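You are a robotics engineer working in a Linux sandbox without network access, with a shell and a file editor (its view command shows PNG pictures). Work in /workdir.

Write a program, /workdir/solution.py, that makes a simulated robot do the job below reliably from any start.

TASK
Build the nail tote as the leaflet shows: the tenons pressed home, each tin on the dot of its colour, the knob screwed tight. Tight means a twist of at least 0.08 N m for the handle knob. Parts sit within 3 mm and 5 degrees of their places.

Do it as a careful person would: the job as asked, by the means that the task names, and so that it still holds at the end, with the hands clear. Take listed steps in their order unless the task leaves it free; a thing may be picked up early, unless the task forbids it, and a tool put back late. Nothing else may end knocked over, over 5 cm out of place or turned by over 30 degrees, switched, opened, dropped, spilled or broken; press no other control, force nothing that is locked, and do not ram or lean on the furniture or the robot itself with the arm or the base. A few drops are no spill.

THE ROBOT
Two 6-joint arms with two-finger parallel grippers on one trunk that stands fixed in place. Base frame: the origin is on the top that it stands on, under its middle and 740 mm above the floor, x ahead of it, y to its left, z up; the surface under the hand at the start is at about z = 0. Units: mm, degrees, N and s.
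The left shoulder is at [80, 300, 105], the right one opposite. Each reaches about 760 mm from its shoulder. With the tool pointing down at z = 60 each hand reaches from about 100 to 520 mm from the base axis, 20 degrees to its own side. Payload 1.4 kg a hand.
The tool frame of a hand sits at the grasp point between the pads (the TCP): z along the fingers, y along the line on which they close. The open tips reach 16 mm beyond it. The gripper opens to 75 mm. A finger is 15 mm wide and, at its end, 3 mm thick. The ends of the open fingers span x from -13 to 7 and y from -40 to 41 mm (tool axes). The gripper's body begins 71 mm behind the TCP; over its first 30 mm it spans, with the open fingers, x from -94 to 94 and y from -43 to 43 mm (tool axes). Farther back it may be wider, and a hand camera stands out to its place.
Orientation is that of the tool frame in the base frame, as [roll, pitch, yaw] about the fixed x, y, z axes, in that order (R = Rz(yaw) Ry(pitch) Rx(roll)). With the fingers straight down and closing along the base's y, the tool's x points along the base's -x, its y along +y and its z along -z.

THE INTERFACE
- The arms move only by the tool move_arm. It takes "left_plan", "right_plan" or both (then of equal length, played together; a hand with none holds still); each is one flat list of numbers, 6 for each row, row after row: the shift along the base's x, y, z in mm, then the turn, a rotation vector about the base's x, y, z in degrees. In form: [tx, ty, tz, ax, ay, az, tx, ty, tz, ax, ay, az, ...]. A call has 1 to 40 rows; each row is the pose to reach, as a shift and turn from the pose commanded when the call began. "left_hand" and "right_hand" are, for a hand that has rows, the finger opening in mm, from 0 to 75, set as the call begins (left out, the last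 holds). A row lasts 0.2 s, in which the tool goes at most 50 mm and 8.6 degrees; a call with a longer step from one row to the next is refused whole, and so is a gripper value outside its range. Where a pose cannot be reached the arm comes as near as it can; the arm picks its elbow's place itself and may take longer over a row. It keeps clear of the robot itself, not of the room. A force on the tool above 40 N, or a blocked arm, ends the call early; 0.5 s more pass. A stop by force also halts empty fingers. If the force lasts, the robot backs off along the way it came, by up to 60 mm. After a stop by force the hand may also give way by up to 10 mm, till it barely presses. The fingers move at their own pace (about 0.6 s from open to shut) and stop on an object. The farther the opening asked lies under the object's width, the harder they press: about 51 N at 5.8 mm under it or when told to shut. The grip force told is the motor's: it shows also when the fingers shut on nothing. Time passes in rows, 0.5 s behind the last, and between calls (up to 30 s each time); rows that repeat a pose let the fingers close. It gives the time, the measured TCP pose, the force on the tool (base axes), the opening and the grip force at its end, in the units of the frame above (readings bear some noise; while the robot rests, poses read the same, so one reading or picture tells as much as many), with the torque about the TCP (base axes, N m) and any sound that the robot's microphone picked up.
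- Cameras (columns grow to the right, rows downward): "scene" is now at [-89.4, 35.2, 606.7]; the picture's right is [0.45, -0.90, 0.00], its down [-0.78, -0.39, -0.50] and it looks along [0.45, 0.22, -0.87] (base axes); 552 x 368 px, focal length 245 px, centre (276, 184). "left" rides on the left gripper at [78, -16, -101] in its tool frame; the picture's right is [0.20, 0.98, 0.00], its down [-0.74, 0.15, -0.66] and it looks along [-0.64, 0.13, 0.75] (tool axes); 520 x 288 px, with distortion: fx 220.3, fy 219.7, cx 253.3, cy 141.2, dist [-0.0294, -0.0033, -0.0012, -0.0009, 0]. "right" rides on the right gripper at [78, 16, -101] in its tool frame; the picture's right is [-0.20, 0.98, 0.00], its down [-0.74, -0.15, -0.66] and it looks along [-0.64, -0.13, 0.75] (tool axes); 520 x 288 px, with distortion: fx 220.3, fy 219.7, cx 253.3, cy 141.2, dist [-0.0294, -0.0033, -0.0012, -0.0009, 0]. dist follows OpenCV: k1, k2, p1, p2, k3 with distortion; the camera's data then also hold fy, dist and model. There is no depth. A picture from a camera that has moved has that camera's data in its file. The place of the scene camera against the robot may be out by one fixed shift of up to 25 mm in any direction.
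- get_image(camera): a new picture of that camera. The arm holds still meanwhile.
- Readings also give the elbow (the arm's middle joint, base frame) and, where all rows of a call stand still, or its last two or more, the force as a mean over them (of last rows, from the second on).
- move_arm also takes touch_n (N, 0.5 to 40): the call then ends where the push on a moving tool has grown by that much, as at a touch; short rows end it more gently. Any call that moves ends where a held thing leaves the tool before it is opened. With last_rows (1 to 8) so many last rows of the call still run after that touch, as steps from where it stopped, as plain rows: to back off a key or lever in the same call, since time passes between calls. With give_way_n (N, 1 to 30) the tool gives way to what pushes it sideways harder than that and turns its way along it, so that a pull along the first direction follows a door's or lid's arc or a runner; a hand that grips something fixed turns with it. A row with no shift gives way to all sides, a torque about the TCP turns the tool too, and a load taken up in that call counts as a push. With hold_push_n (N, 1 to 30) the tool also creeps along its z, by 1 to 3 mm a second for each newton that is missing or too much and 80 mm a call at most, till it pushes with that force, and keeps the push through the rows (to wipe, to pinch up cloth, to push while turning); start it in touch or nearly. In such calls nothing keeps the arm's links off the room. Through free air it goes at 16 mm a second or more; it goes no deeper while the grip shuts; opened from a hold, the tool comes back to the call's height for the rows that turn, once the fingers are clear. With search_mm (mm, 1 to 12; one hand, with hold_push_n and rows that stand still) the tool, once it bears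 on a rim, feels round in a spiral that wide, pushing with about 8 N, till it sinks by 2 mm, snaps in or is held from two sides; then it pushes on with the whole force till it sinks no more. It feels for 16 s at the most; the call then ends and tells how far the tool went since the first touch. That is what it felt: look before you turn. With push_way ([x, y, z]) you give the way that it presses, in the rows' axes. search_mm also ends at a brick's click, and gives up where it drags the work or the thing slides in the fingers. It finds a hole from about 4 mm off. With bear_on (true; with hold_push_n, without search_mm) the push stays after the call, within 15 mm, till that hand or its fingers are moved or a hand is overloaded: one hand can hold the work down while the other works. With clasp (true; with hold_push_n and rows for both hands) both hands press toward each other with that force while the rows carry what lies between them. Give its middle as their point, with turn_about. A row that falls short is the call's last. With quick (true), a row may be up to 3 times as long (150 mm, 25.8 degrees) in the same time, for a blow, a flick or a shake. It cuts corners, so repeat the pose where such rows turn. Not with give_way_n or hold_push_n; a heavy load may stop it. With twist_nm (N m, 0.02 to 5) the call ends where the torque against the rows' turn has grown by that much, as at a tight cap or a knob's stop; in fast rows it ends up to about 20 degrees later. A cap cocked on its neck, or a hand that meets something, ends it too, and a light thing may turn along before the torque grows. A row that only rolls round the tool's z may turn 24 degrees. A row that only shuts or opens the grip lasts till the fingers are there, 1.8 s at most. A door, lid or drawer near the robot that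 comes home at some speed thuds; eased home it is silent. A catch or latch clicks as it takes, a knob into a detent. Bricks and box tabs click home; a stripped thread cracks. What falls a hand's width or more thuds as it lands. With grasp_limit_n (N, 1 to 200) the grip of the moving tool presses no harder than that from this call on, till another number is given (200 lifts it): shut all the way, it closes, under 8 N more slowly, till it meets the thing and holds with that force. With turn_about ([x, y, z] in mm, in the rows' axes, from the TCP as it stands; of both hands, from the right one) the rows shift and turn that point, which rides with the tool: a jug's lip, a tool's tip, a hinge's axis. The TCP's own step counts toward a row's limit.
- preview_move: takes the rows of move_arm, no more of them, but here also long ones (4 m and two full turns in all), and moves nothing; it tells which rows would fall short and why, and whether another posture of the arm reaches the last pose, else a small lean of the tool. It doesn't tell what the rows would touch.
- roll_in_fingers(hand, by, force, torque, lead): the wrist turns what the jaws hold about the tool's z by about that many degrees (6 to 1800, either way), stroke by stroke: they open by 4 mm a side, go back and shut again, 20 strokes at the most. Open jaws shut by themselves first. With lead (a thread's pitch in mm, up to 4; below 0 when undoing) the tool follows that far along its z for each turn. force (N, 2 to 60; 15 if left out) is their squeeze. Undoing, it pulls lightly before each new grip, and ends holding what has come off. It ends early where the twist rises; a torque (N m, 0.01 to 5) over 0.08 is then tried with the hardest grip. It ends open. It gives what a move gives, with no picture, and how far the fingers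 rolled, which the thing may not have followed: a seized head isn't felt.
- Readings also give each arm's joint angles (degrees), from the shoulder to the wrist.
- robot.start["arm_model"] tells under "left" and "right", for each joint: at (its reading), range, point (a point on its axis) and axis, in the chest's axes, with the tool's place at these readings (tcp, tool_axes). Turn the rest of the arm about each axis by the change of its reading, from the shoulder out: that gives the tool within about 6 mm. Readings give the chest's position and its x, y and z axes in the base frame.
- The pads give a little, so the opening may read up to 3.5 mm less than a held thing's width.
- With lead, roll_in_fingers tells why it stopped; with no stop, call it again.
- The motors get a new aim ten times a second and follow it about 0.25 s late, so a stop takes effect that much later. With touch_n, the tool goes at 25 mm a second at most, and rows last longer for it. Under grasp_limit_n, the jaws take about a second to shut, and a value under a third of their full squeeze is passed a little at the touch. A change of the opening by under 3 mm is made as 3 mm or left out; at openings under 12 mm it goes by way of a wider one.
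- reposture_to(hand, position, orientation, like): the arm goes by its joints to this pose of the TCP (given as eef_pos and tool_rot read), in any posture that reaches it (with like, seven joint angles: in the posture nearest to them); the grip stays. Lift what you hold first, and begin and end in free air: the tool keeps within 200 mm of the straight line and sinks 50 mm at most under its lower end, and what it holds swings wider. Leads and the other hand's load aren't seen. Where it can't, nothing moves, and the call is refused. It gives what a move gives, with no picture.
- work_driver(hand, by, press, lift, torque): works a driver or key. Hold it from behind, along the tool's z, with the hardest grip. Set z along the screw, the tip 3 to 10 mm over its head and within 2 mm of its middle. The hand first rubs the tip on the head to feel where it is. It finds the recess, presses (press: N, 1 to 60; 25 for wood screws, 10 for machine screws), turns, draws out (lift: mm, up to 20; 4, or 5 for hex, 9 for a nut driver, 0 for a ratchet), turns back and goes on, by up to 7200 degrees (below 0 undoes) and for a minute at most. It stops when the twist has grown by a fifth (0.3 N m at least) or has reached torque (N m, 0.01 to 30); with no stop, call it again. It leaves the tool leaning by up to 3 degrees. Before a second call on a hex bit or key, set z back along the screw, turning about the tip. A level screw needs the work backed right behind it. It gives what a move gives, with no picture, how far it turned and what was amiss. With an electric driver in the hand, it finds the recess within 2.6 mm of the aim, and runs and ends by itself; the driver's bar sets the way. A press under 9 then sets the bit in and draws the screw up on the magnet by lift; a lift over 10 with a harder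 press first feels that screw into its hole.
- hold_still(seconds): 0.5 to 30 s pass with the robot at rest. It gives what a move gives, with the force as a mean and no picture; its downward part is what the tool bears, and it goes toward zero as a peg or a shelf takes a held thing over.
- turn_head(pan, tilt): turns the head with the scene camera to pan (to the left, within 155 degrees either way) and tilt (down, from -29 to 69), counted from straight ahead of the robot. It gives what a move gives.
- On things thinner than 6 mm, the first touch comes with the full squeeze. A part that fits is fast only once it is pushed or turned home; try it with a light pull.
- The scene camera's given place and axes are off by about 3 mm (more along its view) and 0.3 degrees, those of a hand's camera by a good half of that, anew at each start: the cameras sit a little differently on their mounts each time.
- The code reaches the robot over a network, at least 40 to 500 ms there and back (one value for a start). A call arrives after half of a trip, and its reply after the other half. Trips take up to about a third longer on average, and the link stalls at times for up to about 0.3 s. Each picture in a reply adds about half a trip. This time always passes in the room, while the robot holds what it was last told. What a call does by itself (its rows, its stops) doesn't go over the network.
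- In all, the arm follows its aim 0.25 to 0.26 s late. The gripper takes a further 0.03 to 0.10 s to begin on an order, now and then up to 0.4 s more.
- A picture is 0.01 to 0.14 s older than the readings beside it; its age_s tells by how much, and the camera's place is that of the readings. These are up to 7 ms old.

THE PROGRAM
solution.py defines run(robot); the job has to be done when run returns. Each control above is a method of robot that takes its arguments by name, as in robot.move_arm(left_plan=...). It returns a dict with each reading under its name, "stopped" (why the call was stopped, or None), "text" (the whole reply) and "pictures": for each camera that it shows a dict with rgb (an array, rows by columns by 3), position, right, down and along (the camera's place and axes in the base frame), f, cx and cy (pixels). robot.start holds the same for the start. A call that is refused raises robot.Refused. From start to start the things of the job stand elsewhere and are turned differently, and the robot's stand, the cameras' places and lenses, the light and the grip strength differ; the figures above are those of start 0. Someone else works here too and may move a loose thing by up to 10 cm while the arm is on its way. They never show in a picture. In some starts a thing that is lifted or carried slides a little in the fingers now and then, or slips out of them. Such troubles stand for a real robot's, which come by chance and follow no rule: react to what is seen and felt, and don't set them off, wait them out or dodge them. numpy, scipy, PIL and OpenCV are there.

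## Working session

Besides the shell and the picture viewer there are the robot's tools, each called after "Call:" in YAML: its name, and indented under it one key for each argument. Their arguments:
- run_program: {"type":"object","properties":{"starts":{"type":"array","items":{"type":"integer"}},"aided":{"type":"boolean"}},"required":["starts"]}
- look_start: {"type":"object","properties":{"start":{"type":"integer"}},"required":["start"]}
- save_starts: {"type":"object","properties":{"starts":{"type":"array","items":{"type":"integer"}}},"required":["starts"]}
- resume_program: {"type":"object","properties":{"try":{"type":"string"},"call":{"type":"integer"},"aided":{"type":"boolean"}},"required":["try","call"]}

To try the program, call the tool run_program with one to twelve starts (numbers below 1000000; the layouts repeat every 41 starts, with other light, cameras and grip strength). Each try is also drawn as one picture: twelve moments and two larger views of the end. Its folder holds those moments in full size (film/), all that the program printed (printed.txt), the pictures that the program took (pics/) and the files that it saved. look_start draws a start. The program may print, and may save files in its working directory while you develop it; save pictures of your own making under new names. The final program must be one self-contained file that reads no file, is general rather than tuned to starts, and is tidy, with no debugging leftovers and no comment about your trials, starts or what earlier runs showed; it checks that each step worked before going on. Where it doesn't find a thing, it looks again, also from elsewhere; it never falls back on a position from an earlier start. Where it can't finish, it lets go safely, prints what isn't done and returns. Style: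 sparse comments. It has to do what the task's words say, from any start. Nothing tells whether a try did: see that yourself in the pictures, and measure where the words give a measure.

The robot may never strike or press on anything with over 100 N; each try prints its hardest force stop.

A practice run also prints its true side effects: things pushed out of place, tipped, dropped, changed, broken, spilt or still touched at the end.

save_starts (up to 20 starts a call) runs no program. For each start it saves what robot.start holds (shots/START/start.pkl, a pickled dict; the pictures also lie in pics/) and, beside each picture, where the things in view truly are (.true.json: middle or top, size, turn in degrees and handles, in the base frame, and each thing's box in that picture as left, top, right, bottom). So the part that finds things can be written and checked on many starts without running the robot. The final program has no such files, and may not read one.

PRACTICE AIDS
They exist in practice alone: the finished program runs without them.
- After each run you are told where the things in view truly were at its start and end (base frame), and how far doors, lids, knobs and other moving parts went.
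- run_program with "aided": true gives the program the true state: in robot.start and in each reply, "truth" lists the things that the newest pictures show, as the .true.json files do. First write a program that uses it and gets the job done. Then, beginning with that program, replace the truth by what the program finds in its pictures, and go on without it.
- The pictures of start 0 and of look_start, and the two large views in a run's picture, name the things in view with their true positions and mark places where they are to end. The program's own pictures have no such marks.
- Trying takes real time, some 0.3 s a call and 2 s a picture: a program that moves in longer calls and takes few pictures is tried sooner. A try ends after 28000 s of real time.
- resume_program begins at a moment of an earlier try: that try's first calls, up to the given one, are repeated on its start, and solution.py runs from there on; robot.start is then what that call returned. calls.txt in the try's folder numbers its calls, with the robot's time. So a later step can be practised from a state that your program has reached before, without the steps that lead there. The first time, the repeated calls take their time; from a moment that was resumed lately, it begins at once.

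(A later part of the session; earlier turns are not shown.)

```bash
cd /workdir/dev; cat src/f_*.py src/g_*.py
```

```text
# ---------------------------------------------------------------- moving the arms

class Trouble(Exception):
    """A step did not work."""


class Blocked(Trouble):
    """An arm finds no free way."""


class Lost(Trouble):
    """A thing is not where it was thought to be."""

    def __init__(self, name):
        super().__init__(f"the {name} is not where it was")
        self.name = name


class Dropped(Lost):
    """A thing has left the fingers."""


class Arm:
    """One arm's readings and its command. The joints stick: each trails its command by a band that grows with load."""

    STIFFNESS = np.array([80, 80, 80, 10, 10, 10]) * 1000 * np.radians(1) ** 2

    def __init__(self, side):
        self.side, self.command, self.friction = side, None, np.ones(6)

    def read(self, reply, weight):
        roll, pitch, yaw = reply[self.side + "_tool_rot"]
        self.pose = pose(Rz(yaw) @ Ry(pitch) @ Rx(roll), reply[self.side + "_eef_pos"])
        self.q = ik(self.side, self.pose)
        self.opening = float(reply[self.side + "_gripper_width"])
        self.force, self.torque = (np.array(reply[f"{self.side}_ft_{k}"], float) for k in ("force", "torque"))
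        self.bias = weight * jacobian(self.side, self.q)[2] / self.STIFFNESS
        if self.command is None:
            self.command = self.pose

    @property
    def aim(self):
        return ik(self.side, self.command)

    @property
    def lag(self):
        return self.aim - self.q - self.bias

    def band(self, q):
        return self.friction * ([0.45, 0.32, 0.42, 0.83, 0.85, 0.95] + abs(burden(self.side, q)) * [0, 0.13, 0.13, 0.4, 0.5, 0])

    def lead(self, path):
        """Joint commands that draw the joints along this path in spite of their friction."""
        at, aim, out = self.q.copy(), self.aim, []
        for q in path:
            moves = abs(q - at) > 0.1
            aim = np.where(moves, q + self.bias + self.band(q) * np.sign(q - at), aim)
            at = np.where(moves, q, at)
            out.append(aim)
        return out

    def learn(self, way):
        """Adapts to the lag of the joints that have just been moving the given way."""
        miss = np.clip(self.lag * way / self.band(self.q) - 1, -0.6, 0.6) * abs(way)
        self.friction = np.clip(self.friction + 0.07 * miss, 0.6, 1.6)


class Rig:
    """The robot as the job uses it: poses are true ones, as far as the filter knows them."""

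    def __init__(self, robot):
        self.robot, self.world = robot, World()
        self.arms, self.yielding = {side: Arm(side) for side in SIGN}, False
        self.take(robot.start)

    def take(self, reply):
        self.reply = reply
        for side, arm in self.arms.items():
            arm.read(reply, WEIGHT.get(self.world.kind.get(self.world.load(side)), 0.2))
            self.world.arm_moved(side, arm.q, arm.lag, arm.opening)
        return reply

    def view(self, camera, picture=None, masked=True):
        view = View(camera, picture or self.robot.get_image(camera=camera)["pictures"][camera])
        if camera in SIGN and camera not in self.world.mount:
            self.world.mount[camera] = inv(self.arms[camera].pose) @ view.read
        if masked:
            back = inv(self.world.eye(view))
            for side in SIGN:
                for hull in gripper_hulls(self.arms[side].opening):
                    view.mask(apply(back @ self.world.where(side), hull))
                if side != camera:
                    for ball in Room.arm_balls(self.world, side):
                        if ball[3] > 10:
                            view.mask(apply(back, ball[:3]) + np.c_[circle(ball[3], n=10), np.zeros(10)])
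        return view

    def send(self, side, aims, opening=None, **options):
        """Plays joint commands as rows, 40 to a call. Returns the last reply."""
        arm, poses = self.arms[side], []
        last = arm.command
        for q in aims:
            T = fk(side, np.clip(q, LIMITS[:, 0] + 0.7, LIMITS[:, 1] - 0.7))
            step = offset(inv(last) @ T)
            n = int(max(norm(step[:3]) / 46, norm(step[3:]) / 8)) + 1
            poses += [blend(last, T, (k + 1) / n) for k in range(n)]
            last = T
        for first in range(0, len(poses), 40):
            chunk = self.vet(side, poses[first:first + 40])
            hand = {} if opening is None else {side + "_hand": float(opening)}
            reply = self.take(self.robot.move_arm(**self.rows(side, chunk), **hand, **options))
            arm.command, stop, short = chunk[-1], reply["stopped"], "out of reach" in reply["text"]
            if stop or short:
                self.anchor()
            load = self.world.load(side)
            if load and arm.opening < 2.5:
                raise Dropped(load)
            if short:
                self.world.shunned[side].append(arm.q)
                raise Blocked(f"the {side} arm fell short")
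            if stop and "torque grew" not in stop:
                raise Trouble(stop)
        return reply

    def rows(self, side, poses):
        start = self.arms[side].command
        rows = [np.r_[T[:3, 3] - start[:3, 3], vrot(T[:3, :3] @ start[:3, :3].T)] for T in poses]
        return {side + "_plan": np.ravel(rows).tolist()}

    def vet(self, side, poses):
        """Asks the robot about rows that come near its own body. An idle other arm makes way for them."""
        if not self.crowded(side, np.array(poses)):
            return poses
        text = self.robot.preview_move(**self.rows(side, poses))["text"]
        short = re.search(r"fall short: row ([\d, ]+)", text)
        if not short:
            return poses
        print("  !! preview", text[:200])
        rows = [int(row) for row in re.findall(r"\d+", short[1])]
        if rows[-1] == len(rows) < len(poses):
            step = offset(inv(self.arms[side].command) @ poses[len(rows)])
            if norm(step[:3]) < 49 and norm(step[3:]) < 8.5:
                return poses[len(rows):]
        if "other arm" in text and not self.world.load(OTHER[side]) and not self.yielding:
            self.yielding = True
            try:
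                self.go(OTHER[side], PARKED[OTHER[side]])
                return self.vet(side, poses)
            finally:
                self.yielding = False
        self.world.shunned[side].append(ik(side, poses[rows[0] - 1]))
        raise Blocked(f"the {side} arm would meet the robot")

    def crowded(self, side, T):
        """Whether the arm, at these tool poses, comes near the other one or near the robot's body."""
        room = Room(self.world, side, loaded=False)
        return room.apart(*room.balls(side, room.base, room.hand, ik(side, T))).min() < 15

    def anchor(self):
        """Sets the commands of both arms afresh where they stand."""
        for side, arm in self.arms.items():
            arm.command = arm.pose
            with contextlib.suppress(self.robot.Refused):
                self.take(self.robot.reposture_to(hand=side, position=list(self.reply[side + "_eef_pos"]),
                                                  orientation=list(self.reply[side + "_tool_rot"]),
                                                  like=list(self.reply[side + "_joint angles"])))

    def reading_for(self, side, T):
        arm, world = self.arms[side], self.world
        back = inv(world.base(side))
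        q = arm.q + ik(side, back @ T) - ik(side, back @ world.where(side))
        return q - sag(side, q) + sag(side, arm.q)

    def follow(self, side, path, opening=None, **options):
        arm = self.arms[side]
        before = ([arm.q] + list(path))[max(0, len(path) - 3)]
        reply = self.send(side, arm.lead(path), opening, **options)
        arm.learn(np.sign(path[-1] - before) * (abs(path[-1] - before) > 0.5))
        return reply

    @staticmethod
    def easing(rows):
        """Shares of the way, row by row, for a move that starts and ends gently."""
        n = int(np.ceil(rows)) + (2 if rows > 1 else 0)
        speed = np.minimum(np.minimum(np.arange(n) + 1, n - np.arange(n) - 0.5) / 2.2, 1)
        return np.cumsum(speed) / speed.sum()

    def line(self, side, T, pace=25.0, opening=None, **options):
        """Takes the tool to pose T; the hand, or what it holds, goes straight."""
        load = self.world.load(side)
        held = self.world.value[load] if load else np.eye(4)
        start = self.world.where(side)
        step = offset(inv(start) @ T)
        shares = self.easing(max(norm(step[:3]) / pace, norm(step[3:]) / (pace / 5), 0.1))
        path = [self.reading_for(side, blend(start @ held, T @ held, t) @ inv(held)) for t in shares]
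        return self.follow(side, path, opening, **options)

    def go(self, side, T, opening=None, without=(), pace=36.0):
        """Takes the tool to pose T, round whatever is in the way."""
        width = max(opening or 0, self.arms[side].opening)
        room, alone = Room(self.world, side, width, without), Room(self.world, side, width, (OTHER[side], *without))
        start, goal = room.joints(self.world.where(side)), room.joints(T)
        if room.slack(goal) < 0 or room.gaps(goal[None])[0] < min(alone.gaps(goal[None])[0], 12):
            raise Blocked(f"the {side} arm cannot stand there")
        path, spare = room.route(start, goal)
        if spare < -5:
            raise Blocked(f"the {side} arm finds no way")
        tools = fk(side, path)
        steps = np.array([offset(inv(a) @ b) for a, b in zip(tools, tools[1:])])
        rows = np.r_[0, np.cumsum(np.maximum(norm(steps[:, :3]), 5.5 * norm(steps[:, 3:])) / pace + 1e-4)]
        timed = np.array([np.interp(self.easing(rows[-1]) * rows[-1], rows, q) for q in path.T]).T
        self.follow(side, [self.reading_for(side, room.base @ fk(side, q)) for q in timed], opening)

    def lever(self, side, point):
        """The Jacobian for a point that rides with the tool."""
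        arm = self.arms[side]
        J = jacobian(side, arm.q)
        J[:3] += np.radians(np.cross(J[3:].T, arm.pose[:3, :3] @ point)).T
        return J

    def press(self, side, force, point=(0, 0, 0), rows=4):
        """Builds up a force at a point of the tool, by letting each joint's command run ahead."""
        arm = self.arms[side]
        lag = self.lever(side, point)[:3].T @ force / Arm.STIFFNESS
        goal = arm.q + arm.bias + lag + arm.band(arm.q) * np.tanh(lag)
        return self.send(side, [arm.aim + (goal - arm.aim) * min(1, (k + 1) / rows) for k in range(rows + 1)])

    def guide(self, side, poses, forces, point):
        """Takes the tool through poses, row by row, while a point of it pushes with the given forces."""
        J = self.lever(side, point)[:3]
        aims = self.arms[side].lead([self.reading_for(side, T) for T in poses])
        return self.send(side, [aim + J.T @ force / Arm.STIFFNESS for aim, force in zip(aims, forces)])

    def relax(self, side):
        arm = self.arms[side]
        self.send(side, [arm.aim + (arm.q + arm.bias - arm.aim) * t for t in (0.5, 1)])

    def miss(self, side, T, point=(0, 0, 0)):
        """How far a point of the tool, and the tool's turn, are from where they would be at pose T."""
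        now = self.world.where(side)
        return np.r_[apply(T, point) - apply(now, point), vrot(T[:3, :3] @ now[:3, :3].T)]

    def settle(self, side, T, within=0.7, point=(0, 0, 0), weights=(1, 1, 0.4, 1, 1, 1), tries=5):
        """Closes the last millimetre, with as few joints as will do."""
        arm, weights = self.arms[side], np.array(weights, float)
        for _ in range(tries):
            miss = self.miss(side, T, point) * weights
            if norm(miss) < within:
                return True
            J = self.lever(side, point) * weights[:, None]
            best = (np.inf, None)
            for free in itertools.product((False, True), repeat=6):
                free = np.array(free)
                step = np.zeros(6)
                step[free] = np.linalg.lstsq(J[:, free], miss, rcond=None)[0]
                cost = norm(J @ step - miss) ** 2 + (0.13 * norm(J.T[free])) @ (0.13 * norm(J.T[free]))
                best = min(best, (cost, step), key=lambda b: b[0])
            step, band = best[1], arm.band(arm.q)
            way = np.sign(step)
            lag = arm.lag * way
            ahead = np.where(lag > 0.3 * band, np.clip(lag, 0.7 * lag + 0.3 * band, 1.6 * band + 1.2), band)
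            ahead += np.minimum(0.85 * abs(step), 3) + World.PLAY * (1 - np.tanh(3 * lag))
            self.send(side, [np.where(step == 0, arm.aim, arm.q + arm.bias + way * ahead)] * 2)
        return norm(self.miss(side, T, point) * weights) < within

    def grip(self, side, opening, **options):
        self.send(side, [self.arms[side].aim] * 4, opening, **options)
        return self.arms[side].opening


# ---------------------------------------------------------------- finding things

# Red, green and blue as shares of the bare table's, which takes out the light's colour and strength.
PAINT = {"red": (1.12, 0.49, 0.57), "yellow": (1.33, 1.25, 0.52), "blue": (0.39, 0.67, 1.28),
         "orange": (1.31, 0.86, 0.54), "white": (1.39, 1.58, 1.98), "black": (0.37, 0.41, 0.54),
         "knob": (1.08, 0.52, 0.63), "green": (0.26, 0.42, 0.41), "wood": (1.15, 1.15, 1.15), "slot": (0.5, 0.5, 0.5)}


def shade(ratio):
    return np.log(ratio) @ np.array([[0.14, 1, 0.5], [0.14, -1, 0.5], [0.14, 0, -1]], np.float32)


class Survey:
    """A picture spread out on level planes over the table, as if seen from straight above."""

    STEP = 2.5
    GRID = np.stack(np.meshgrid(np.arange(-120, 720, STEP), np.arange(-480, 520, STEP), indexing="ij"), -1)

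    def __init__(self, world, view):
        self.world, self.view, self.eye = world, view, world.eye(view)
        self.bare = 1.0
        colours, seen = self.level(0)
        seen &= (abs(self.GRID - [250, -30]) < [330, 300]).all(-1) & (abs(colours[..., 0] / colours[..., 2] - 1.85) < 0.65)
        self.bare = np.median(colours[seen], 0) if seen.sum() > 50 else np.array([165, 135, 95], np.float32)

    def level(self, height):
        P = apply(inv(self.eye), np.dstack([self.GRID, np.full(self.GRID.shape[:2], height)]))
        uv = self.view.pixel(P)
        seen = (self.view.sample(self.view.free, uv) > 0) & (P[..., 2] > 30) & (norm(P) < 4 * (self.eye[2, 3] - height))
        return (self.view.sample(self.view.rgb, uv).astype(np.float32) + 8) / self.bare, seen

    @staticmethod
    def likeness(colours, name):
        """From 0 to 1: how like a paint each colour is, with or without gloss on it."""
        paints = [shade(PAINT[name] + gloss * np.array(PAINT["white"])) for gloss in (0, 0.07, 0.15, 0.24)]
        return np.exp(-np.min([np.square(shade(colours) - paint).sum(-1) for paint in paints], 0) / 0.07)

    def stencil(self, size, yaw, *patches):
        """A square of the plane with these outlines, turned by yaw, filled with their values."""
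        n = int(size / 2 / self.STEP)
        image = np.zeros((2 * n + 1, 2 * n + 1, np.size(patches[0][1])), np.float32)
        for loop, value in patches:
            corners = (loop @ Rz(yaw)[:2, :2].T / self.STEP + n)[:, ::-1]
            cv2.fillPoly(image, [np.round(corners * 16).astype(np.int32)], np.atleast_1d(value).tolist(), shift=4)
        return image

    def best(self, scores, yaws, height):
        k, *cell = np.unravel_index(np.argmax(scores), np.shape(scores))
        return pose(Rz(yaws[k]), [*self.GRID[tuple(cell)], height]), scores[k][tuple(cell)]

    def floor(self):
        """The best place for the floor's pattern of dots and slots, and how well it matches."""
        colours, seen = self.level(FLOOR_TOP)
        image = (shade(colours) * seen[..., None]).astype(np.float32)
        image = (image - cv2.GaussianBlur(image, (0, 0), 6)) * seen[..., None]
        marks = [(circle(11, *at), shade(PAINT[name])) for name, at in DOTS.items()]
        marks += [(slot, shade(PAINT["slot"])) for slot in SLOTS]
        yaws, scores = np.arange(-180, 180, 5), []
        for yaw in yaws:
            inside = self.stencil(260, yaw, (rectangle(225, 120), 1))
            pattern = cv2.GaussianBlur(self.stencil(260, yaw, *marks), (0, 0), 1.2)
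            pattern = (pattern - cv2.GaussianBlur(pattern, (0, 0), 6)) * inside
            match = sum(cv2.filter2D(image[..., k], -1, pattern[..., k]) for k in range(3))
            energy = cv2.filter2D(np.square(image).sum(-1), -1, inside)
            scores.append(match / np.sqrt((np.maximum(energy, 0) + 5) * np.square(pattern).sum()))
        return self.best(scores, yaws, FLOOR_TOP)

    def racks(self):
        """The best place for the two green sides in their rack, and how well it matches."""
        colours, seen = self.level(44)
        green = (self.likeness(colours, "green") * seen).astype(np.float32)
        yaws, scores = np.arange(-20, 21, 4), []
        for yaw in yaws:
            pattern = self.stencil(340, yaw, (rectangle(110, 270, 46), -1), (rectangle(76, 230, 46), 1))
            scores.append(cv2.filter2D(green, -1, pattern) / (pattern > 0).sum())
        return self.best(scores, yaws, 0)

    def shows(self, name):
        """Whether the top of a tin or of the knob has its colour where it is thought to be."""
        radius, height = (9, 16) if name == "knob" else (15, TIN_HEIGHT)
        top = np.c_[np.r_[circle(radius, n=12), circle(radius / 2, n=6)], np.full(18, height)]
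        uv = self.view.pixel(apply(inv(self.eye) @ self.world.where(name), top))
        uv = uv[self.view.sample(self.view.free, uv) > 0]
        return len(uv) < 4 or self.likeness((self.view.sample(self.view.rgb, uv) + 8.0) / self.bare, name).mean() > 0.25

    def round_thing(self, name):
        """The best place for a tin's lid or the knob: a disc of its colour, in the open, with an edge all round."""
        radius, height = (14, 12) if name == "knob" else (TIN_RADIUS, TIN_HEIGHT)
        colours, seen = self.level(height)
        disc = self.stencil(60, 0, (circle(radius - 5), 1))
        score = cv2.filter2D((self.likeness(colours, name) * seen).astype(np.float32), -1, disc / disc.sum())
        rim = []
        for way in circle(1, n=16):
            inner, outer = (np.roll(shade(colours), tuple(-np.round(way * r / self.STEP).astype(int)), (0, 1))
                            for r in (radius - 5, radius + 4))
            rim.append(np.minimum(norm(inner - outer) / 0.25, 1))
        score *= np.mean(rim, 0) ** 2
        solids = [(solid, inv(T)) for other, solid, T in self.world.solids() if other != name]
        while score.max() > 0.1:
            T, match = self.best([score], [0], 0)
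            top = T[None, :3, 3] + [0, 0, height]
            if not any(solid.hides(apply(back, self.eye[:3, 3]), apply(back, top))[0]
                       or solid.distance(apply(back, top * [1, 1, 0.5]))[0] < radius - 8 for solid, back in solids):
                return T, match
            score[norm(self.GRID - T[:2, 3]) < 10] = 0
        return np.eye(4), 0.0
```

```bash
cd /workdir/dev; cat src/h_*.py src/k_*.py; cat dbg.py ex19.py build.sh
```

```text
# ---------------------------------------------------------------- looking, picking up and putting down

TIPS = (0, 0, 16)
STILL, HALF_TURNS, TURNS = (pose(Rz(np.arange(0, 360, step))) for step in (360, 180, 15))


def raised(T, height):
    return shift(0, 0, height) @ T


class Grasp:
    """A tool pose in a thing's frame, the room beside each finger on taking and leaving, and the rise that frees them."""

    def __init__(self, R, at, width, room, rise, cost=0.0):
        self.G, self.width, self.rise, self.cost = pose(R, at), width, rise, cost
        self.openings = tuple(min(width + 2 * gap, 75) for gap in room)

    def out(self, T, share=1.0):
        way = unit(UP - T[..., :3, 2])
        return pose(T[..., :3, :3], T[..., :3, 3] + way * share * self.rise / np.maximum(way[..., 2:], 0.7))


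def round_grasps(kind, tilts=(0, 10, 20, 30, 42, -10, -20)):
    """Fingertips on the top of a tin or on the foot of the knob."""
    out = []
    for tilt in tilts:
        R, sunk = down(0, tilt), 7 * np.cos(np.radians(tilt)) + 6 * abs(np.sin(np.radians(tilt)))
        at = UP * (sunk + (43.5 if kind == "tin" else 3)) - R @ [-1.5, 0, 9]
        out.append(Grasp(R, at, 40 if kind == "tin" else 28, (11, 4.5), 30, abs(tilt) / 15))
    return out


class Plan:
    """Which hand takes a thing how, and which of the thing's like poses it has at the pick and at the goal."""

    def __init__(self, score, side=None, grasp=None, turn_from=None, turn_to=None):
        self.score, self.side, self.grasp, self.turn_from, self.turn_to = score, side, grasp, turn_from, turn_to


class Hands:
    def __init__(self, robot):
        self.rig = Rig(robot)
        self.world, self.plans = self.rig.world, {}

    def look(self, camera, *loose):
        """Takes a picture and fits to it the tote, the racked and held things, and these loose ones."""
        world = self.world
        names = [name for name in world.kind if world.parent[name] or name in ("floor", *loose)]
        surprises = [name for name in names if world.parent[name] in (None, *SIGN)]
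        self.view = self.rig.view(camera)
        return world.observe(self.view, names, surprises)

    def spot(self, view, names):
        """Looks for these things anywhere in a picture. Returns those that it has not found."""
        world, survey, missing = self.world, Survey(self.world, view), []
        for name in names:
            if name == "floor":
                T, match = survey.floor()
                if match > 0.45:
                    world.put(name, T, [12, 12, 0.1, 0.1, 0.1, 3], kind=name)
            elif name == "racks":
                T, match = survey.racks()
                if match > 0.35:
                    world.put(name, T, [12, 12, 0.1, 0.05, 0.05, 3])
                    for part, place in RACKED.items():
                        world.put(part, place, [1, 0.7, 0.3, 1.5, 0.1, 0.4], name, part.split()[0])
            else:
                T, match = survey.round_thing(name)
                if match > 0.55:
                    world.put(name, T, [10, 10, 0.1, 0.1, 0.1, 0], kind="tin" if name in DOTS else name)
            if match <= {"floor": 0.45, "racks": 0.35}.get(name, 0.55):
                missing.append(name)
            else:
                r=world.observe(view, list(RACKED) if name == "racks" else [name])
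        return missing

    def find(self, *names):
        """Finds things from the head, and then from the hands, with the arms out of the way."""
        for side in SIGN:
            self.park(side)
        for pan in (15, -25, 50):
            self.rig.take(self.rig.robot.turn_head(pan=pan, tilt=60))
            names = self.spot(self.rig.view("scene"), names)
            if not names:
                return
        for side, x, y in [(side, x, y * s) for x, y in ((150, 100), (400, 100), (330, 300)) for side, s in SIGN.items()]:
            self.watch(side, [[x, y, 30]], -30 * SIGN[side], 30, 260)
            names = self.spot(self.rig.view(side), names)
            self.park(side)
            if not names:
                return
        raise Trouble("cannot find " + ", ".join(names))

    def park(self, side):
        if self.world.load(side):
            raise Blocked(f"the {side} hand is busy")
        if norm(self.rig.miss(side, PARKED[side])) > 30:
            self.rig.go(side, PARKED[side])

    def go(self, side, T, **options):
        try:
            self.rig.go(side, T, **options)
        except Blocked:
            self.park(OTHER[side])
            self.rig.go(side, T, **options)

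    def viewpoint(self, room, keys, yaw, tilt, distance):
        world, side = self.world, room.side
        mount, best = world.mount[side], (np.inf, None)
        ray = mount[:3, :3] @ unit(np.array([0, -0.3, 1]))
        balls, solids = Room.arm_balls(world, OTHER[side]), world.solids()
        options = itertools.product(range(-90, 91, 15), range(-45, 31, 15), (1, 1.25, 1.55, 1.9))
        for cost, turn, lean, scale in sorted((abs(a) / 20 + abs(b) / 15 + 4 * (c - 1), a, b, c) for a, b, c in options):
            if cost > best[0]:
                break
            R = down(yaw + turn, tilt + lean)
            eye = keys.mean(0) - R @ ray * distance * scale
            T = pose(R, eye - R @ mount[:3, 3])
            if room.ease(T) > 14:
                way = unit(keys - eye)
                hidden = (norm(np.cross(way[:, None], balls[:, :3] - eye)) < balls[:, 3]).any(1)
                for _, solid, frame in solids:
                    hidden |= solid.hides(apply(inv(frame), eye), apply(inv(frame), keys - 12 * way))
                best = min(best, (cost + 10 * hidden.mean(), T), key=lambda b: b[0])
        return best[1]

    def watch(self, side, keys, yaw, tilt=35, distance=200.0, later=()):
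        """Brings a hand's camera to where it sees these points, clear of the other tool's later poses."""
        for berth in (22, 45, 75):
            room = Room(self.world, side, 75, later=later, berth=berth)
            T = self.viewpoint(room, np.array(keys, float), yaw, tilt, distance)
            if T is not None:
                with contextlib.suppress(Blocked):
                    self.rig.go(side, T, 75)
                    return True
        return False

    def plan(self, name, grasps, turns_from, goal, turns_to, lift, sides=("right", "left")):
        """The best way to take a thing from where it is to the goal, lifting it by so much at both."""
        world, best = self.world, Plan(-np.inf)
        if world.parent[name] in SIGN:
            return self.plans[world.parent[name]]
        ends = list(zip((world.where(name) @ turns_from, goal @ turns_to), lift))
        for side in sides:
            rooms = {opening: Room(world, side, opening, (name, OTHER[side]), False, sight=True)
                     for opening in {opening for grasp in grasps for opening in grasp.openings}}
            for grasp in sorted(grasps, key=lambda g: g.cost):
                cost, found = grasp.cost + sides.index(side), []
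                for (poses, height), opening in zip(ends, grasp.openings):
                    if min([12] + [ease.max() for ease in found]) - cost > best.score:
                        room, T = rooms[opening], poses @ grasp.G
                        ease = room.ease(T, grasp.out(T, 0.5), grasp.out(T), raised(T, height))
                        found.append(np.minimum(ease, 12) - abs(room.joints(T)[:, 4:] - [90, 0]) @ [0.02, 0.01])
                score = min(ease.max() for ease in found) - cost if len(found) == 2 else -np.inf
                if score > best.score:
                    best = Plan(score, side, grasp, turns_from[found[0].argmax()], turns_to[found[1].argmax()])
        return best

    def take(self, name, plan):
        """Brings the fingers round a thing, by sight, and shuts them."""
        world, rig, side, grasp = self.world, self.rig, plan.side, plan.grasp
        if plan.score < -3:
            raise Blocked(f"no hand can get at the {name}")
        if world.parent[name] == side:
            return
        self.plans[side] = plan

        def tool(share=0.0):
            return grasp.out(world.where(name) @ plan.turn_from @ grasp.G, share)

        self.go(side, tool(1.2), opening=grasp.openings[0])
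        for _ in range(4):
            self.look(side, name)
            if name in PAINT and not Survey(world, self.view).shows(name):
                raise Lost(name)
            rig.line(side, tool(0.75), 8)
            self.look(side, name)
            rig.settle(side, tool(0.75), 1.0, TIPS, (1, 1, 0.2, 0.5, 0.5, 0.5), 3)
            a = rig.miss(side, tool(), TIPS)
            rig.line(side, tool(), 8)
            b = rig.miss(side, tool(), TIPS)
            rig.settle(side, tool(), 1.5, TIPS, (1, 1, 1, 0.3, 0.3, 0.3), 2)
            print("  pick", name, side, a[:3], b[:3], rig.miss(side, tool(), TIPS)[:3])
            if abs(rig.miss(side, tool(), TIPS)[2]) < 4:
                break
            rig.line(side, tool(1.2), 10)
        else:
            raise Trouble(f"the fingers do not get round the {name}")
        if not -4 < rig.grip(side, 0) - grasp.width < 2.5:
            self.release(plan.side)
            raise Lost(name)
        error = offset(inv(world.where(side)) @ tool())
        world.put(name, nudge(error * [1, 0, 1, 0, 1, 0]) @ inv(grasp.G), np.zeros(6), side)
        world.doubt_in_hand(name, [0.8, 0.25, 0.8, 0.4, 0.8, 0.4])

    def pick(self, name, plan, lift):
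        self.take(name, plan)
        self.rig.line(plan.side, raised(self.world.where(plan.side), lift), 14)

    def release(self, side):
        rig, plan = self.rig, self.plans[side]
        rig.relax(side)
        rig.grip(side, plan.grasp.openings[1])
        rig.line(side, plan.grasp.out(self.world.where(side)), 14)

    def put_down(self, name, plan, goal, lift):
        """Sets a held thing down on the table."""
        world, rig, side = self.world, self.rig, plan.side

        def tool(height):
            return raised(goal @ plan.turn_to, height) @ inv(world.value[name])

        self.go(side, tool(lift))
        self.look(side)
        rig.line(side, tool(5), 14)
        rig.line(side, tool(-2), 4)
        rig.relax(side)
        T = world.where(name)
        world.put(name, pose(Rz(heading(T[:, 0])), [*T[:2, 3], goal[2, 3]]), [2, 2, 0.1, 0.1, 0.1, 1])
        self.release(plan.side)
        self.look(side, name)

    def free_spots(self, name, reserved):
        """Places on the table for a tin or the knob, clear of all things and of the reserved floor pose."""
        room = Room(self.world, "left", without=(name, "right"))
        spots = np.array([[x, y, 10] for x in range(60, 501, 20) for y in range(-320, 321, 20)], float)
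        spare = np.minimum(room.spare(spots), SHAPES["floor"].distance(apply(inv(reserved), spots)) - 10)
        cost = norm(spots[:, :2] - [240, -150]) - 4 * np.minimum(spare, 80)
        return [shift(*spots[k, :2], 0) for k in np.argsort(cost) if spare[k] > 42]

    def move_aside(self, name, reserved, then=None):
        """Takes a tin or the knob to a free spot; with then, to one from which that finds a plan."""
        world, start = self.world, self.world.value[name]
        for spot in self.free_spots(name, reserved)[:120:3]:
            plan = self.plan(name, round_grasps(world.kind[name]), TURNS, spot, TURNS, (65, 65))
            world.value[name] = spot
            good = plan.score > 0 and (then is None or then().score > 0)
            world.value[name] = start
            if good:
                self.pick(name, plan, 65)
                return self.put_down(name, plan, spot, 65)
        raise Trouble(f"there is no way to move the {name}")


# ---------------------------------------------------------------- the whole job

class Build(Handle):
    def get_bearings(self):
        """Finds everything, and from several views of it the errors of both arms."""
        world, rig, pictures = self.world, self.rig, self.rig.robot.start["pictures"]
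        for side in SIGN:
            world.observe_fingers(rig.view(side, pictures[side], False))
        rig.anchor()
        self.spot(rig.view("scene", pictures["scene"]), ["floor", "racks", *DOTS, "knob"])
        self.find("floor", "racks", *DOTS, "knob")
        self.look_round()

    def look_round(self):
        for side, views in VIEWS.items():
            matched = 0
            for view in views:
                self.watch(side, [self.world.where("floor")[:3, 3]], *view)
                matched += self.look(side, *self.world.kind).get("floor", 0) > 0.45
                if matched == 2:
                    break
            self.park(side)

    def recover(self, trouble):
        world, rig = self.world, self.rig
        if isinstance(trouble, Dropped):
            side = world.parent[trouble.name]
            at = world.where(trouble.name)
            print(">> DROP", trouble.name, side, "t", rig.reply["clock"], offset(at))
            world.put(trouble.name, shift(0, 0, -500), np.zeros(6))
            gather(self, trouble.name, at)
            if trouble.name not in ("floor", "knob", *DOTS):
                raise SystemError
        if isinstance(trouble, Lost) and trouble.name in ("floor", "knob", *DOTS):
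            return self.find(trouble.name)
        for side in SIGN:
            if not world.load(side):
                self.park(side)
        self.look("scene")

    def steps(self):
        yield "floor", self.set_floor
        for name in SEATS:
            yield name, lambda: self.fit_panel(name)
            if MOUTH[self.world.kind[name]] < 20:
                yield name + " pressed", lambda: self.press_home(name)
        for name in DOTS:
            yield name, lambda: self.set_tin(name)
        yield "rod", self.start_rod
        yield "rod 2", self.finish_rod
        yield "knob", self.start_knob
        yield "tight", self.tighten_knob

    def attempt(self, step):
        for _ in range(4):
            try:
                return step()
            except Trouble as trouble:
                print("  TROUBLE", str(trouble)[:70], NPIC[0])
                self.recover(trouble)
        raise Trouble("gave up")


VIEWS = {"left": ((-40, 10, 230), (0, 30, 200), (-20, 20, 280), (-60, 30, 200), (10, 10, 240)),
         "right": ((75, 35, 260), (45, 20, 220), (60, 25, 300), (30, 35, 220), (80, 20, 230))}

# ---- development helpers
import pickle, time
np.set_printoptions(precision=1,suppress=True,linewidth=200)
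NPIC=[0]; NERR=[0]; SNAP=[True]; VERB=[False]
def notes(r): return [l for l in r['text'].split('\n') if l and not l.startswith(('left_','right_','chest','head','clock','left joints','right joints'))]
def snap(w,v,names,tag=''):
    k=2; im=cv2.resize(v.rgb,None,fx=k,fy=k,interpolation=cv2.INTER_CUBIC)
    for o in w.outlines(v,names).values():
        for u in v.pixel(o.points): cv2.circle(im,(int((u[0]+.5)*k),int((u[1]+.5)*k)),0,(0,255,255),-1)
    cv2.imwrite('o%03d_%s.jpg'%(NPIC[0],v.camera[0]),(im if v.camera=='scene' else im[::-1,::-1])[...,::-1],[1,90])
_observe=World.observe
def observe(self,view,names,*a,**k):
    NPIC[0]+=1
    pickle.dump((self.__dict__,{n:v for n,v in view.__dict__.items() if n not in ('image','slopes','rgb','free')},cv2.imencode('.png',np.dstack([view.rgb,view.free]))[1],list(names),a),open('s%03d.pkl'%NPIC[0],'wb'))
    r=_observe(self,view,names,*a,**k); print('  see',NPIC[0],view.camera[0],' '.join('%s %.2f'%(n.replace(' ',''),v) for n,v in r.items()))
    if SNAP[0]: snap(self,view,names)
    return r
World.observe=observe
_take=Rig.take
def take(self,reply):
    if reply.get('stopped') or ('heard' in reply['text'] and 'heard: snap' not in reply['text']) or 'reach' in reply['text'] or 'short' in reply['text']: 
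        NERR[0]+=1; print('  !! t=%.0f'%reply['clock'],reply.get('stopped') or '',[n.replace('out of reach, approached as far as the arm can','')[:160] for n in notes(reply)])
        if NERR[0]>25: raise SystemError
    return _take(self,reply)
Rig.take=take
def from_truth(w,truth,sig=1.5):
    for t in truth:
        n=t['name']; c=np.array(t['centre']); s=[sig,sig,.1,.1,.1,sig]
        if n=='tote floor': w.put('floor',pose(Rz(t['yaw']),c+[0,0,7]),s,kind='floor')
        elif n=='long divider':
            w.put('racks',shift(c[0],c[1],0),[sig,sig,.1,.05,.05,.3])
            for m,T in RACKED.items(): w.put(m,T,[1,.7,.3,1.5,.1,.4],'racks',m.split()[0])
        elif n.endswith('tin'): w.put(n.split()[0],pose(p=c-[0,0,29]),s,kind='tin')
        elif n=='handle knob': w.put('knob',pose(p=c-[0,0,11]),s,kind='knob')
def calib(job):
    w=job.world; c=w.where('floor')[:3,3]
    for s,views in (('left',((-40,10,230),(0,30,200))),('right',((75,35,260),(45,20,220)))):
        for yaw,tilt,d in views:
            job.watch(s,[c],yaw,tilt,d); job.look(s,*w.kind)
        job.park(s)
def begin(robot):
    job=Job(robot); rig,w=job.rig,job.world; from_truth(w,robot.start['truth'])
    for s in SIGN:
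        w.observe_fingers(rig.view(s,robot.start['pictures'][s],False)); rig.anchor(s)
    return job,rig,w
import sys,atexit
_out=open('log.txt','w'); _print=print
def print(*a,**k):
    _print(*a,file=_out,flush=True,**k)
    if a and any(str(a[0]).lstrip().startswith(p) for p in ('TROUBLE','!!','>>')): _print(' '.join(map(str,a))[:200])

import traceback
def guarded(f):
    def run(robot):
        try: f(robot)
        except Exception as e:
            print(traceback.format_exc()); _print('CRASH',repr(e)[:100],[ (t.name,t.lineno) for t in traceback.extract_tb(e.__traceback__)][-4:])
    return run
import glob
CALLS=[0]
class Counted:
    def __init__(s,r): s.r=r; s.start=r.start; s.Refused=r.Refused
    def __getattr__(s,k):
        f=getattr(s.r,k)
        def g(*a,**kw):
            CALLS[0]+=1; r=f(*a,**kw)
            if k=='get_image' and r.get('truth'):
                TRUTH[0]=r['truth']
                for t in r['truth']:
                    if t['name'] not in ('tote side','tote end','cross divider'): LAST[t['name']]=t
            return r
        return g
def ck(job,tag):
    print('== CK',tag,'call',CALLS[0],'pic',NPIC[0],'t',job.rig.reply['clock'])
    extra={k:v for k,v in job.__dict__.items() if k not in ('rig','world','view','plans') and not callable(v)}
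    extra['plans']={s:dict(p.__dict__,grasp=p.grasp.__dict__) for s,p in job.plans.items()}
    pickle.dump((job.world.__dict__,{s:a.__dict__ for s,a in job.rig.arms.items()},CALLS[0],extra),open('ck_%s.pkl'%tag.replace(' ',''),'wb'))
def restore(robot,run,tag):
    job=Build(Counted(robot)); d,arms,CALLS[0],extra=pickle.load(open(glob.glob('/workdir/runs/%s*/ck_%s.pkl'%(run,tag))[0],'rb'))
    job.world.__dict__.update(d); job.__dict__.update({k:v for k,v in extra.items() if k!='plans'})
    for s,p in extra.get('plans',{}).items():
        g=Grasp.__new__(Grasp); g.__dict__.update(p['grasp']); job.plans[s]=Plan(0); job.plans[s].__dict__.update(p,grasp=g)
    for s in arms: job.rig.arms[s].__dict__.update({k:v for k,v in arms[s].items() if k!='band'})
    return job,job.rig,job.world
_send=Rig.send; _fr=open('fric.pkl','wb')
def send(self,side,aims,*a,**k):
    arm=self.arms[side]; q0=arm.q.copy(); st=(arm.friction.copy(),arm.bias.copy(),arm.aim); r=_send(self,side,aims,*a,**k)
    pickle.dump((side,q0,np.array(aims),arm.aim,arm.q,st,self.world.load(side),sys._getframe(1).f_code.co_name,sys._getframe(2).f_code.co_name,arm.force),_fr); _fr.flush(); return r
Rig.send=send
_grip=Rig.grip
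def grip(self,side,opening,**k):
    r=_grip(self,side,opening,**k); print('  grip',side,opening,r,self.reply[side+'_grip_force']); 
    if VERB[0]: self.view(side)
    return r
Rig.grip=grip

TRUTH=[[]]; LAST={}
def check(job,tag):
    if 'handle knob' in LAST and 'tote end' in [t['name'] for t in TRUTH[0]]:
        w=job.world; k=np.array(LAST['handle knob']['centre']); e=min((np.array(t['centre']) for t in TRUTH[0] if t['name']=='tote end'),key=lambda c:norm(c-k))
        R=w.where('floor')[:3,:3]; est=apply(w.where('knob'),[0,0,11])-apply(w.where('end 1'),[0,0,71])
        print('  check',tag,NPIC[0],(est-(k-e))@R)
def verdict(job):
    job.rig.view('scene'); T=TRUTH[0]; F=[t for t in T if t['name']=='tote floor']
    if not F: return
    c=np.array(F[0]['centre']); R=job.world.where('floor')[:3,:3]; out=[]
    for t in T:
        p=(np.array(t['centre'])-c)@R-[0,0,7]; n=t['name']
        if n.endswith('tin'): e=p-[*DOTS[n.split()[0]],29]
        elif n=='handle rod': e=p-[0,0,130]
        elif n=='handle knob': e=p-[114,0,130]
        elif n=='long divider': e=p-[0,0,20]
        elif n=='tote side': e=abs(p)-[0,58,20]
        elif n=='tote end': e=abs(p)-[96,0,71]
        elif n=='cross divider': e=abs(p)-[31,0,14]
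        else: continue
        out.append('%s %.1f'%(n.split()[0 if n[0] not in 'ht' else 1][:3],norm(e)))
    print('>> verdict',' '.join(out))

def gather(job,name,at):
    rig,w=job.rig,job.world
    for s in SIGN:
        if not w.load(s): job.park(s)
    def shot(cam):
        job.look(cam); pickle.dump((name,at,TRUTH[0]),open('d%03d.pkl'%NPIC[0],'wb'))
    shot('scene')
    key={'cross':'cross divider','end':'tote end','side':'tote side','long':'long divider','rod':'handle rod','knob':'handle knob','floor':'tote floor'}.get(name.split()[0],name+' nail tin')
    c=[t for t in TRUTH[0] if t['name']==key]; p=at[:3,3]*[1,1,0]+[0,0,20]
    if c:
        t=max(c,key=lambda t:t['tilt']*10-norm(t['centre']-p)) if name!='rod' else c[0]; p=np.array(t['centre']); print('>> lies',t['centre'],t['yaw'],t['tilt'])
    for s in SIGN:
        if not w.load(s):
            for yaw,tilt in ((-30*SIGN[s],10),(-60*SIGN[s],35)):
                job.watch(s,[p],yaw,tilt,230); shot(s)
            job.park(s)
@guarded
def run(robot):
    job=Build(Counted(robot)); w=job.world
    job.get_bearings()
    print('cal',*[offset(w.value[n]) for n in ('left base','right base')],*[w.value[n] for n in ('left zero','right zero')])
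    for tag,step in job.steps():
        ck(job,tag); job.attempt(step)
    job.park('left'); job.park('right'); ck(job,'done'); verdict(job)
#!/bin/bash
cd /workdir/dev; if [ -n "$1" ]; then cat src/*.py dbg.py $1 > ../solution.py; else cat src/*.py > ../solution.py; fi; python3 -m py_compile ../solution.py && rm -rf ../__pycache__
```

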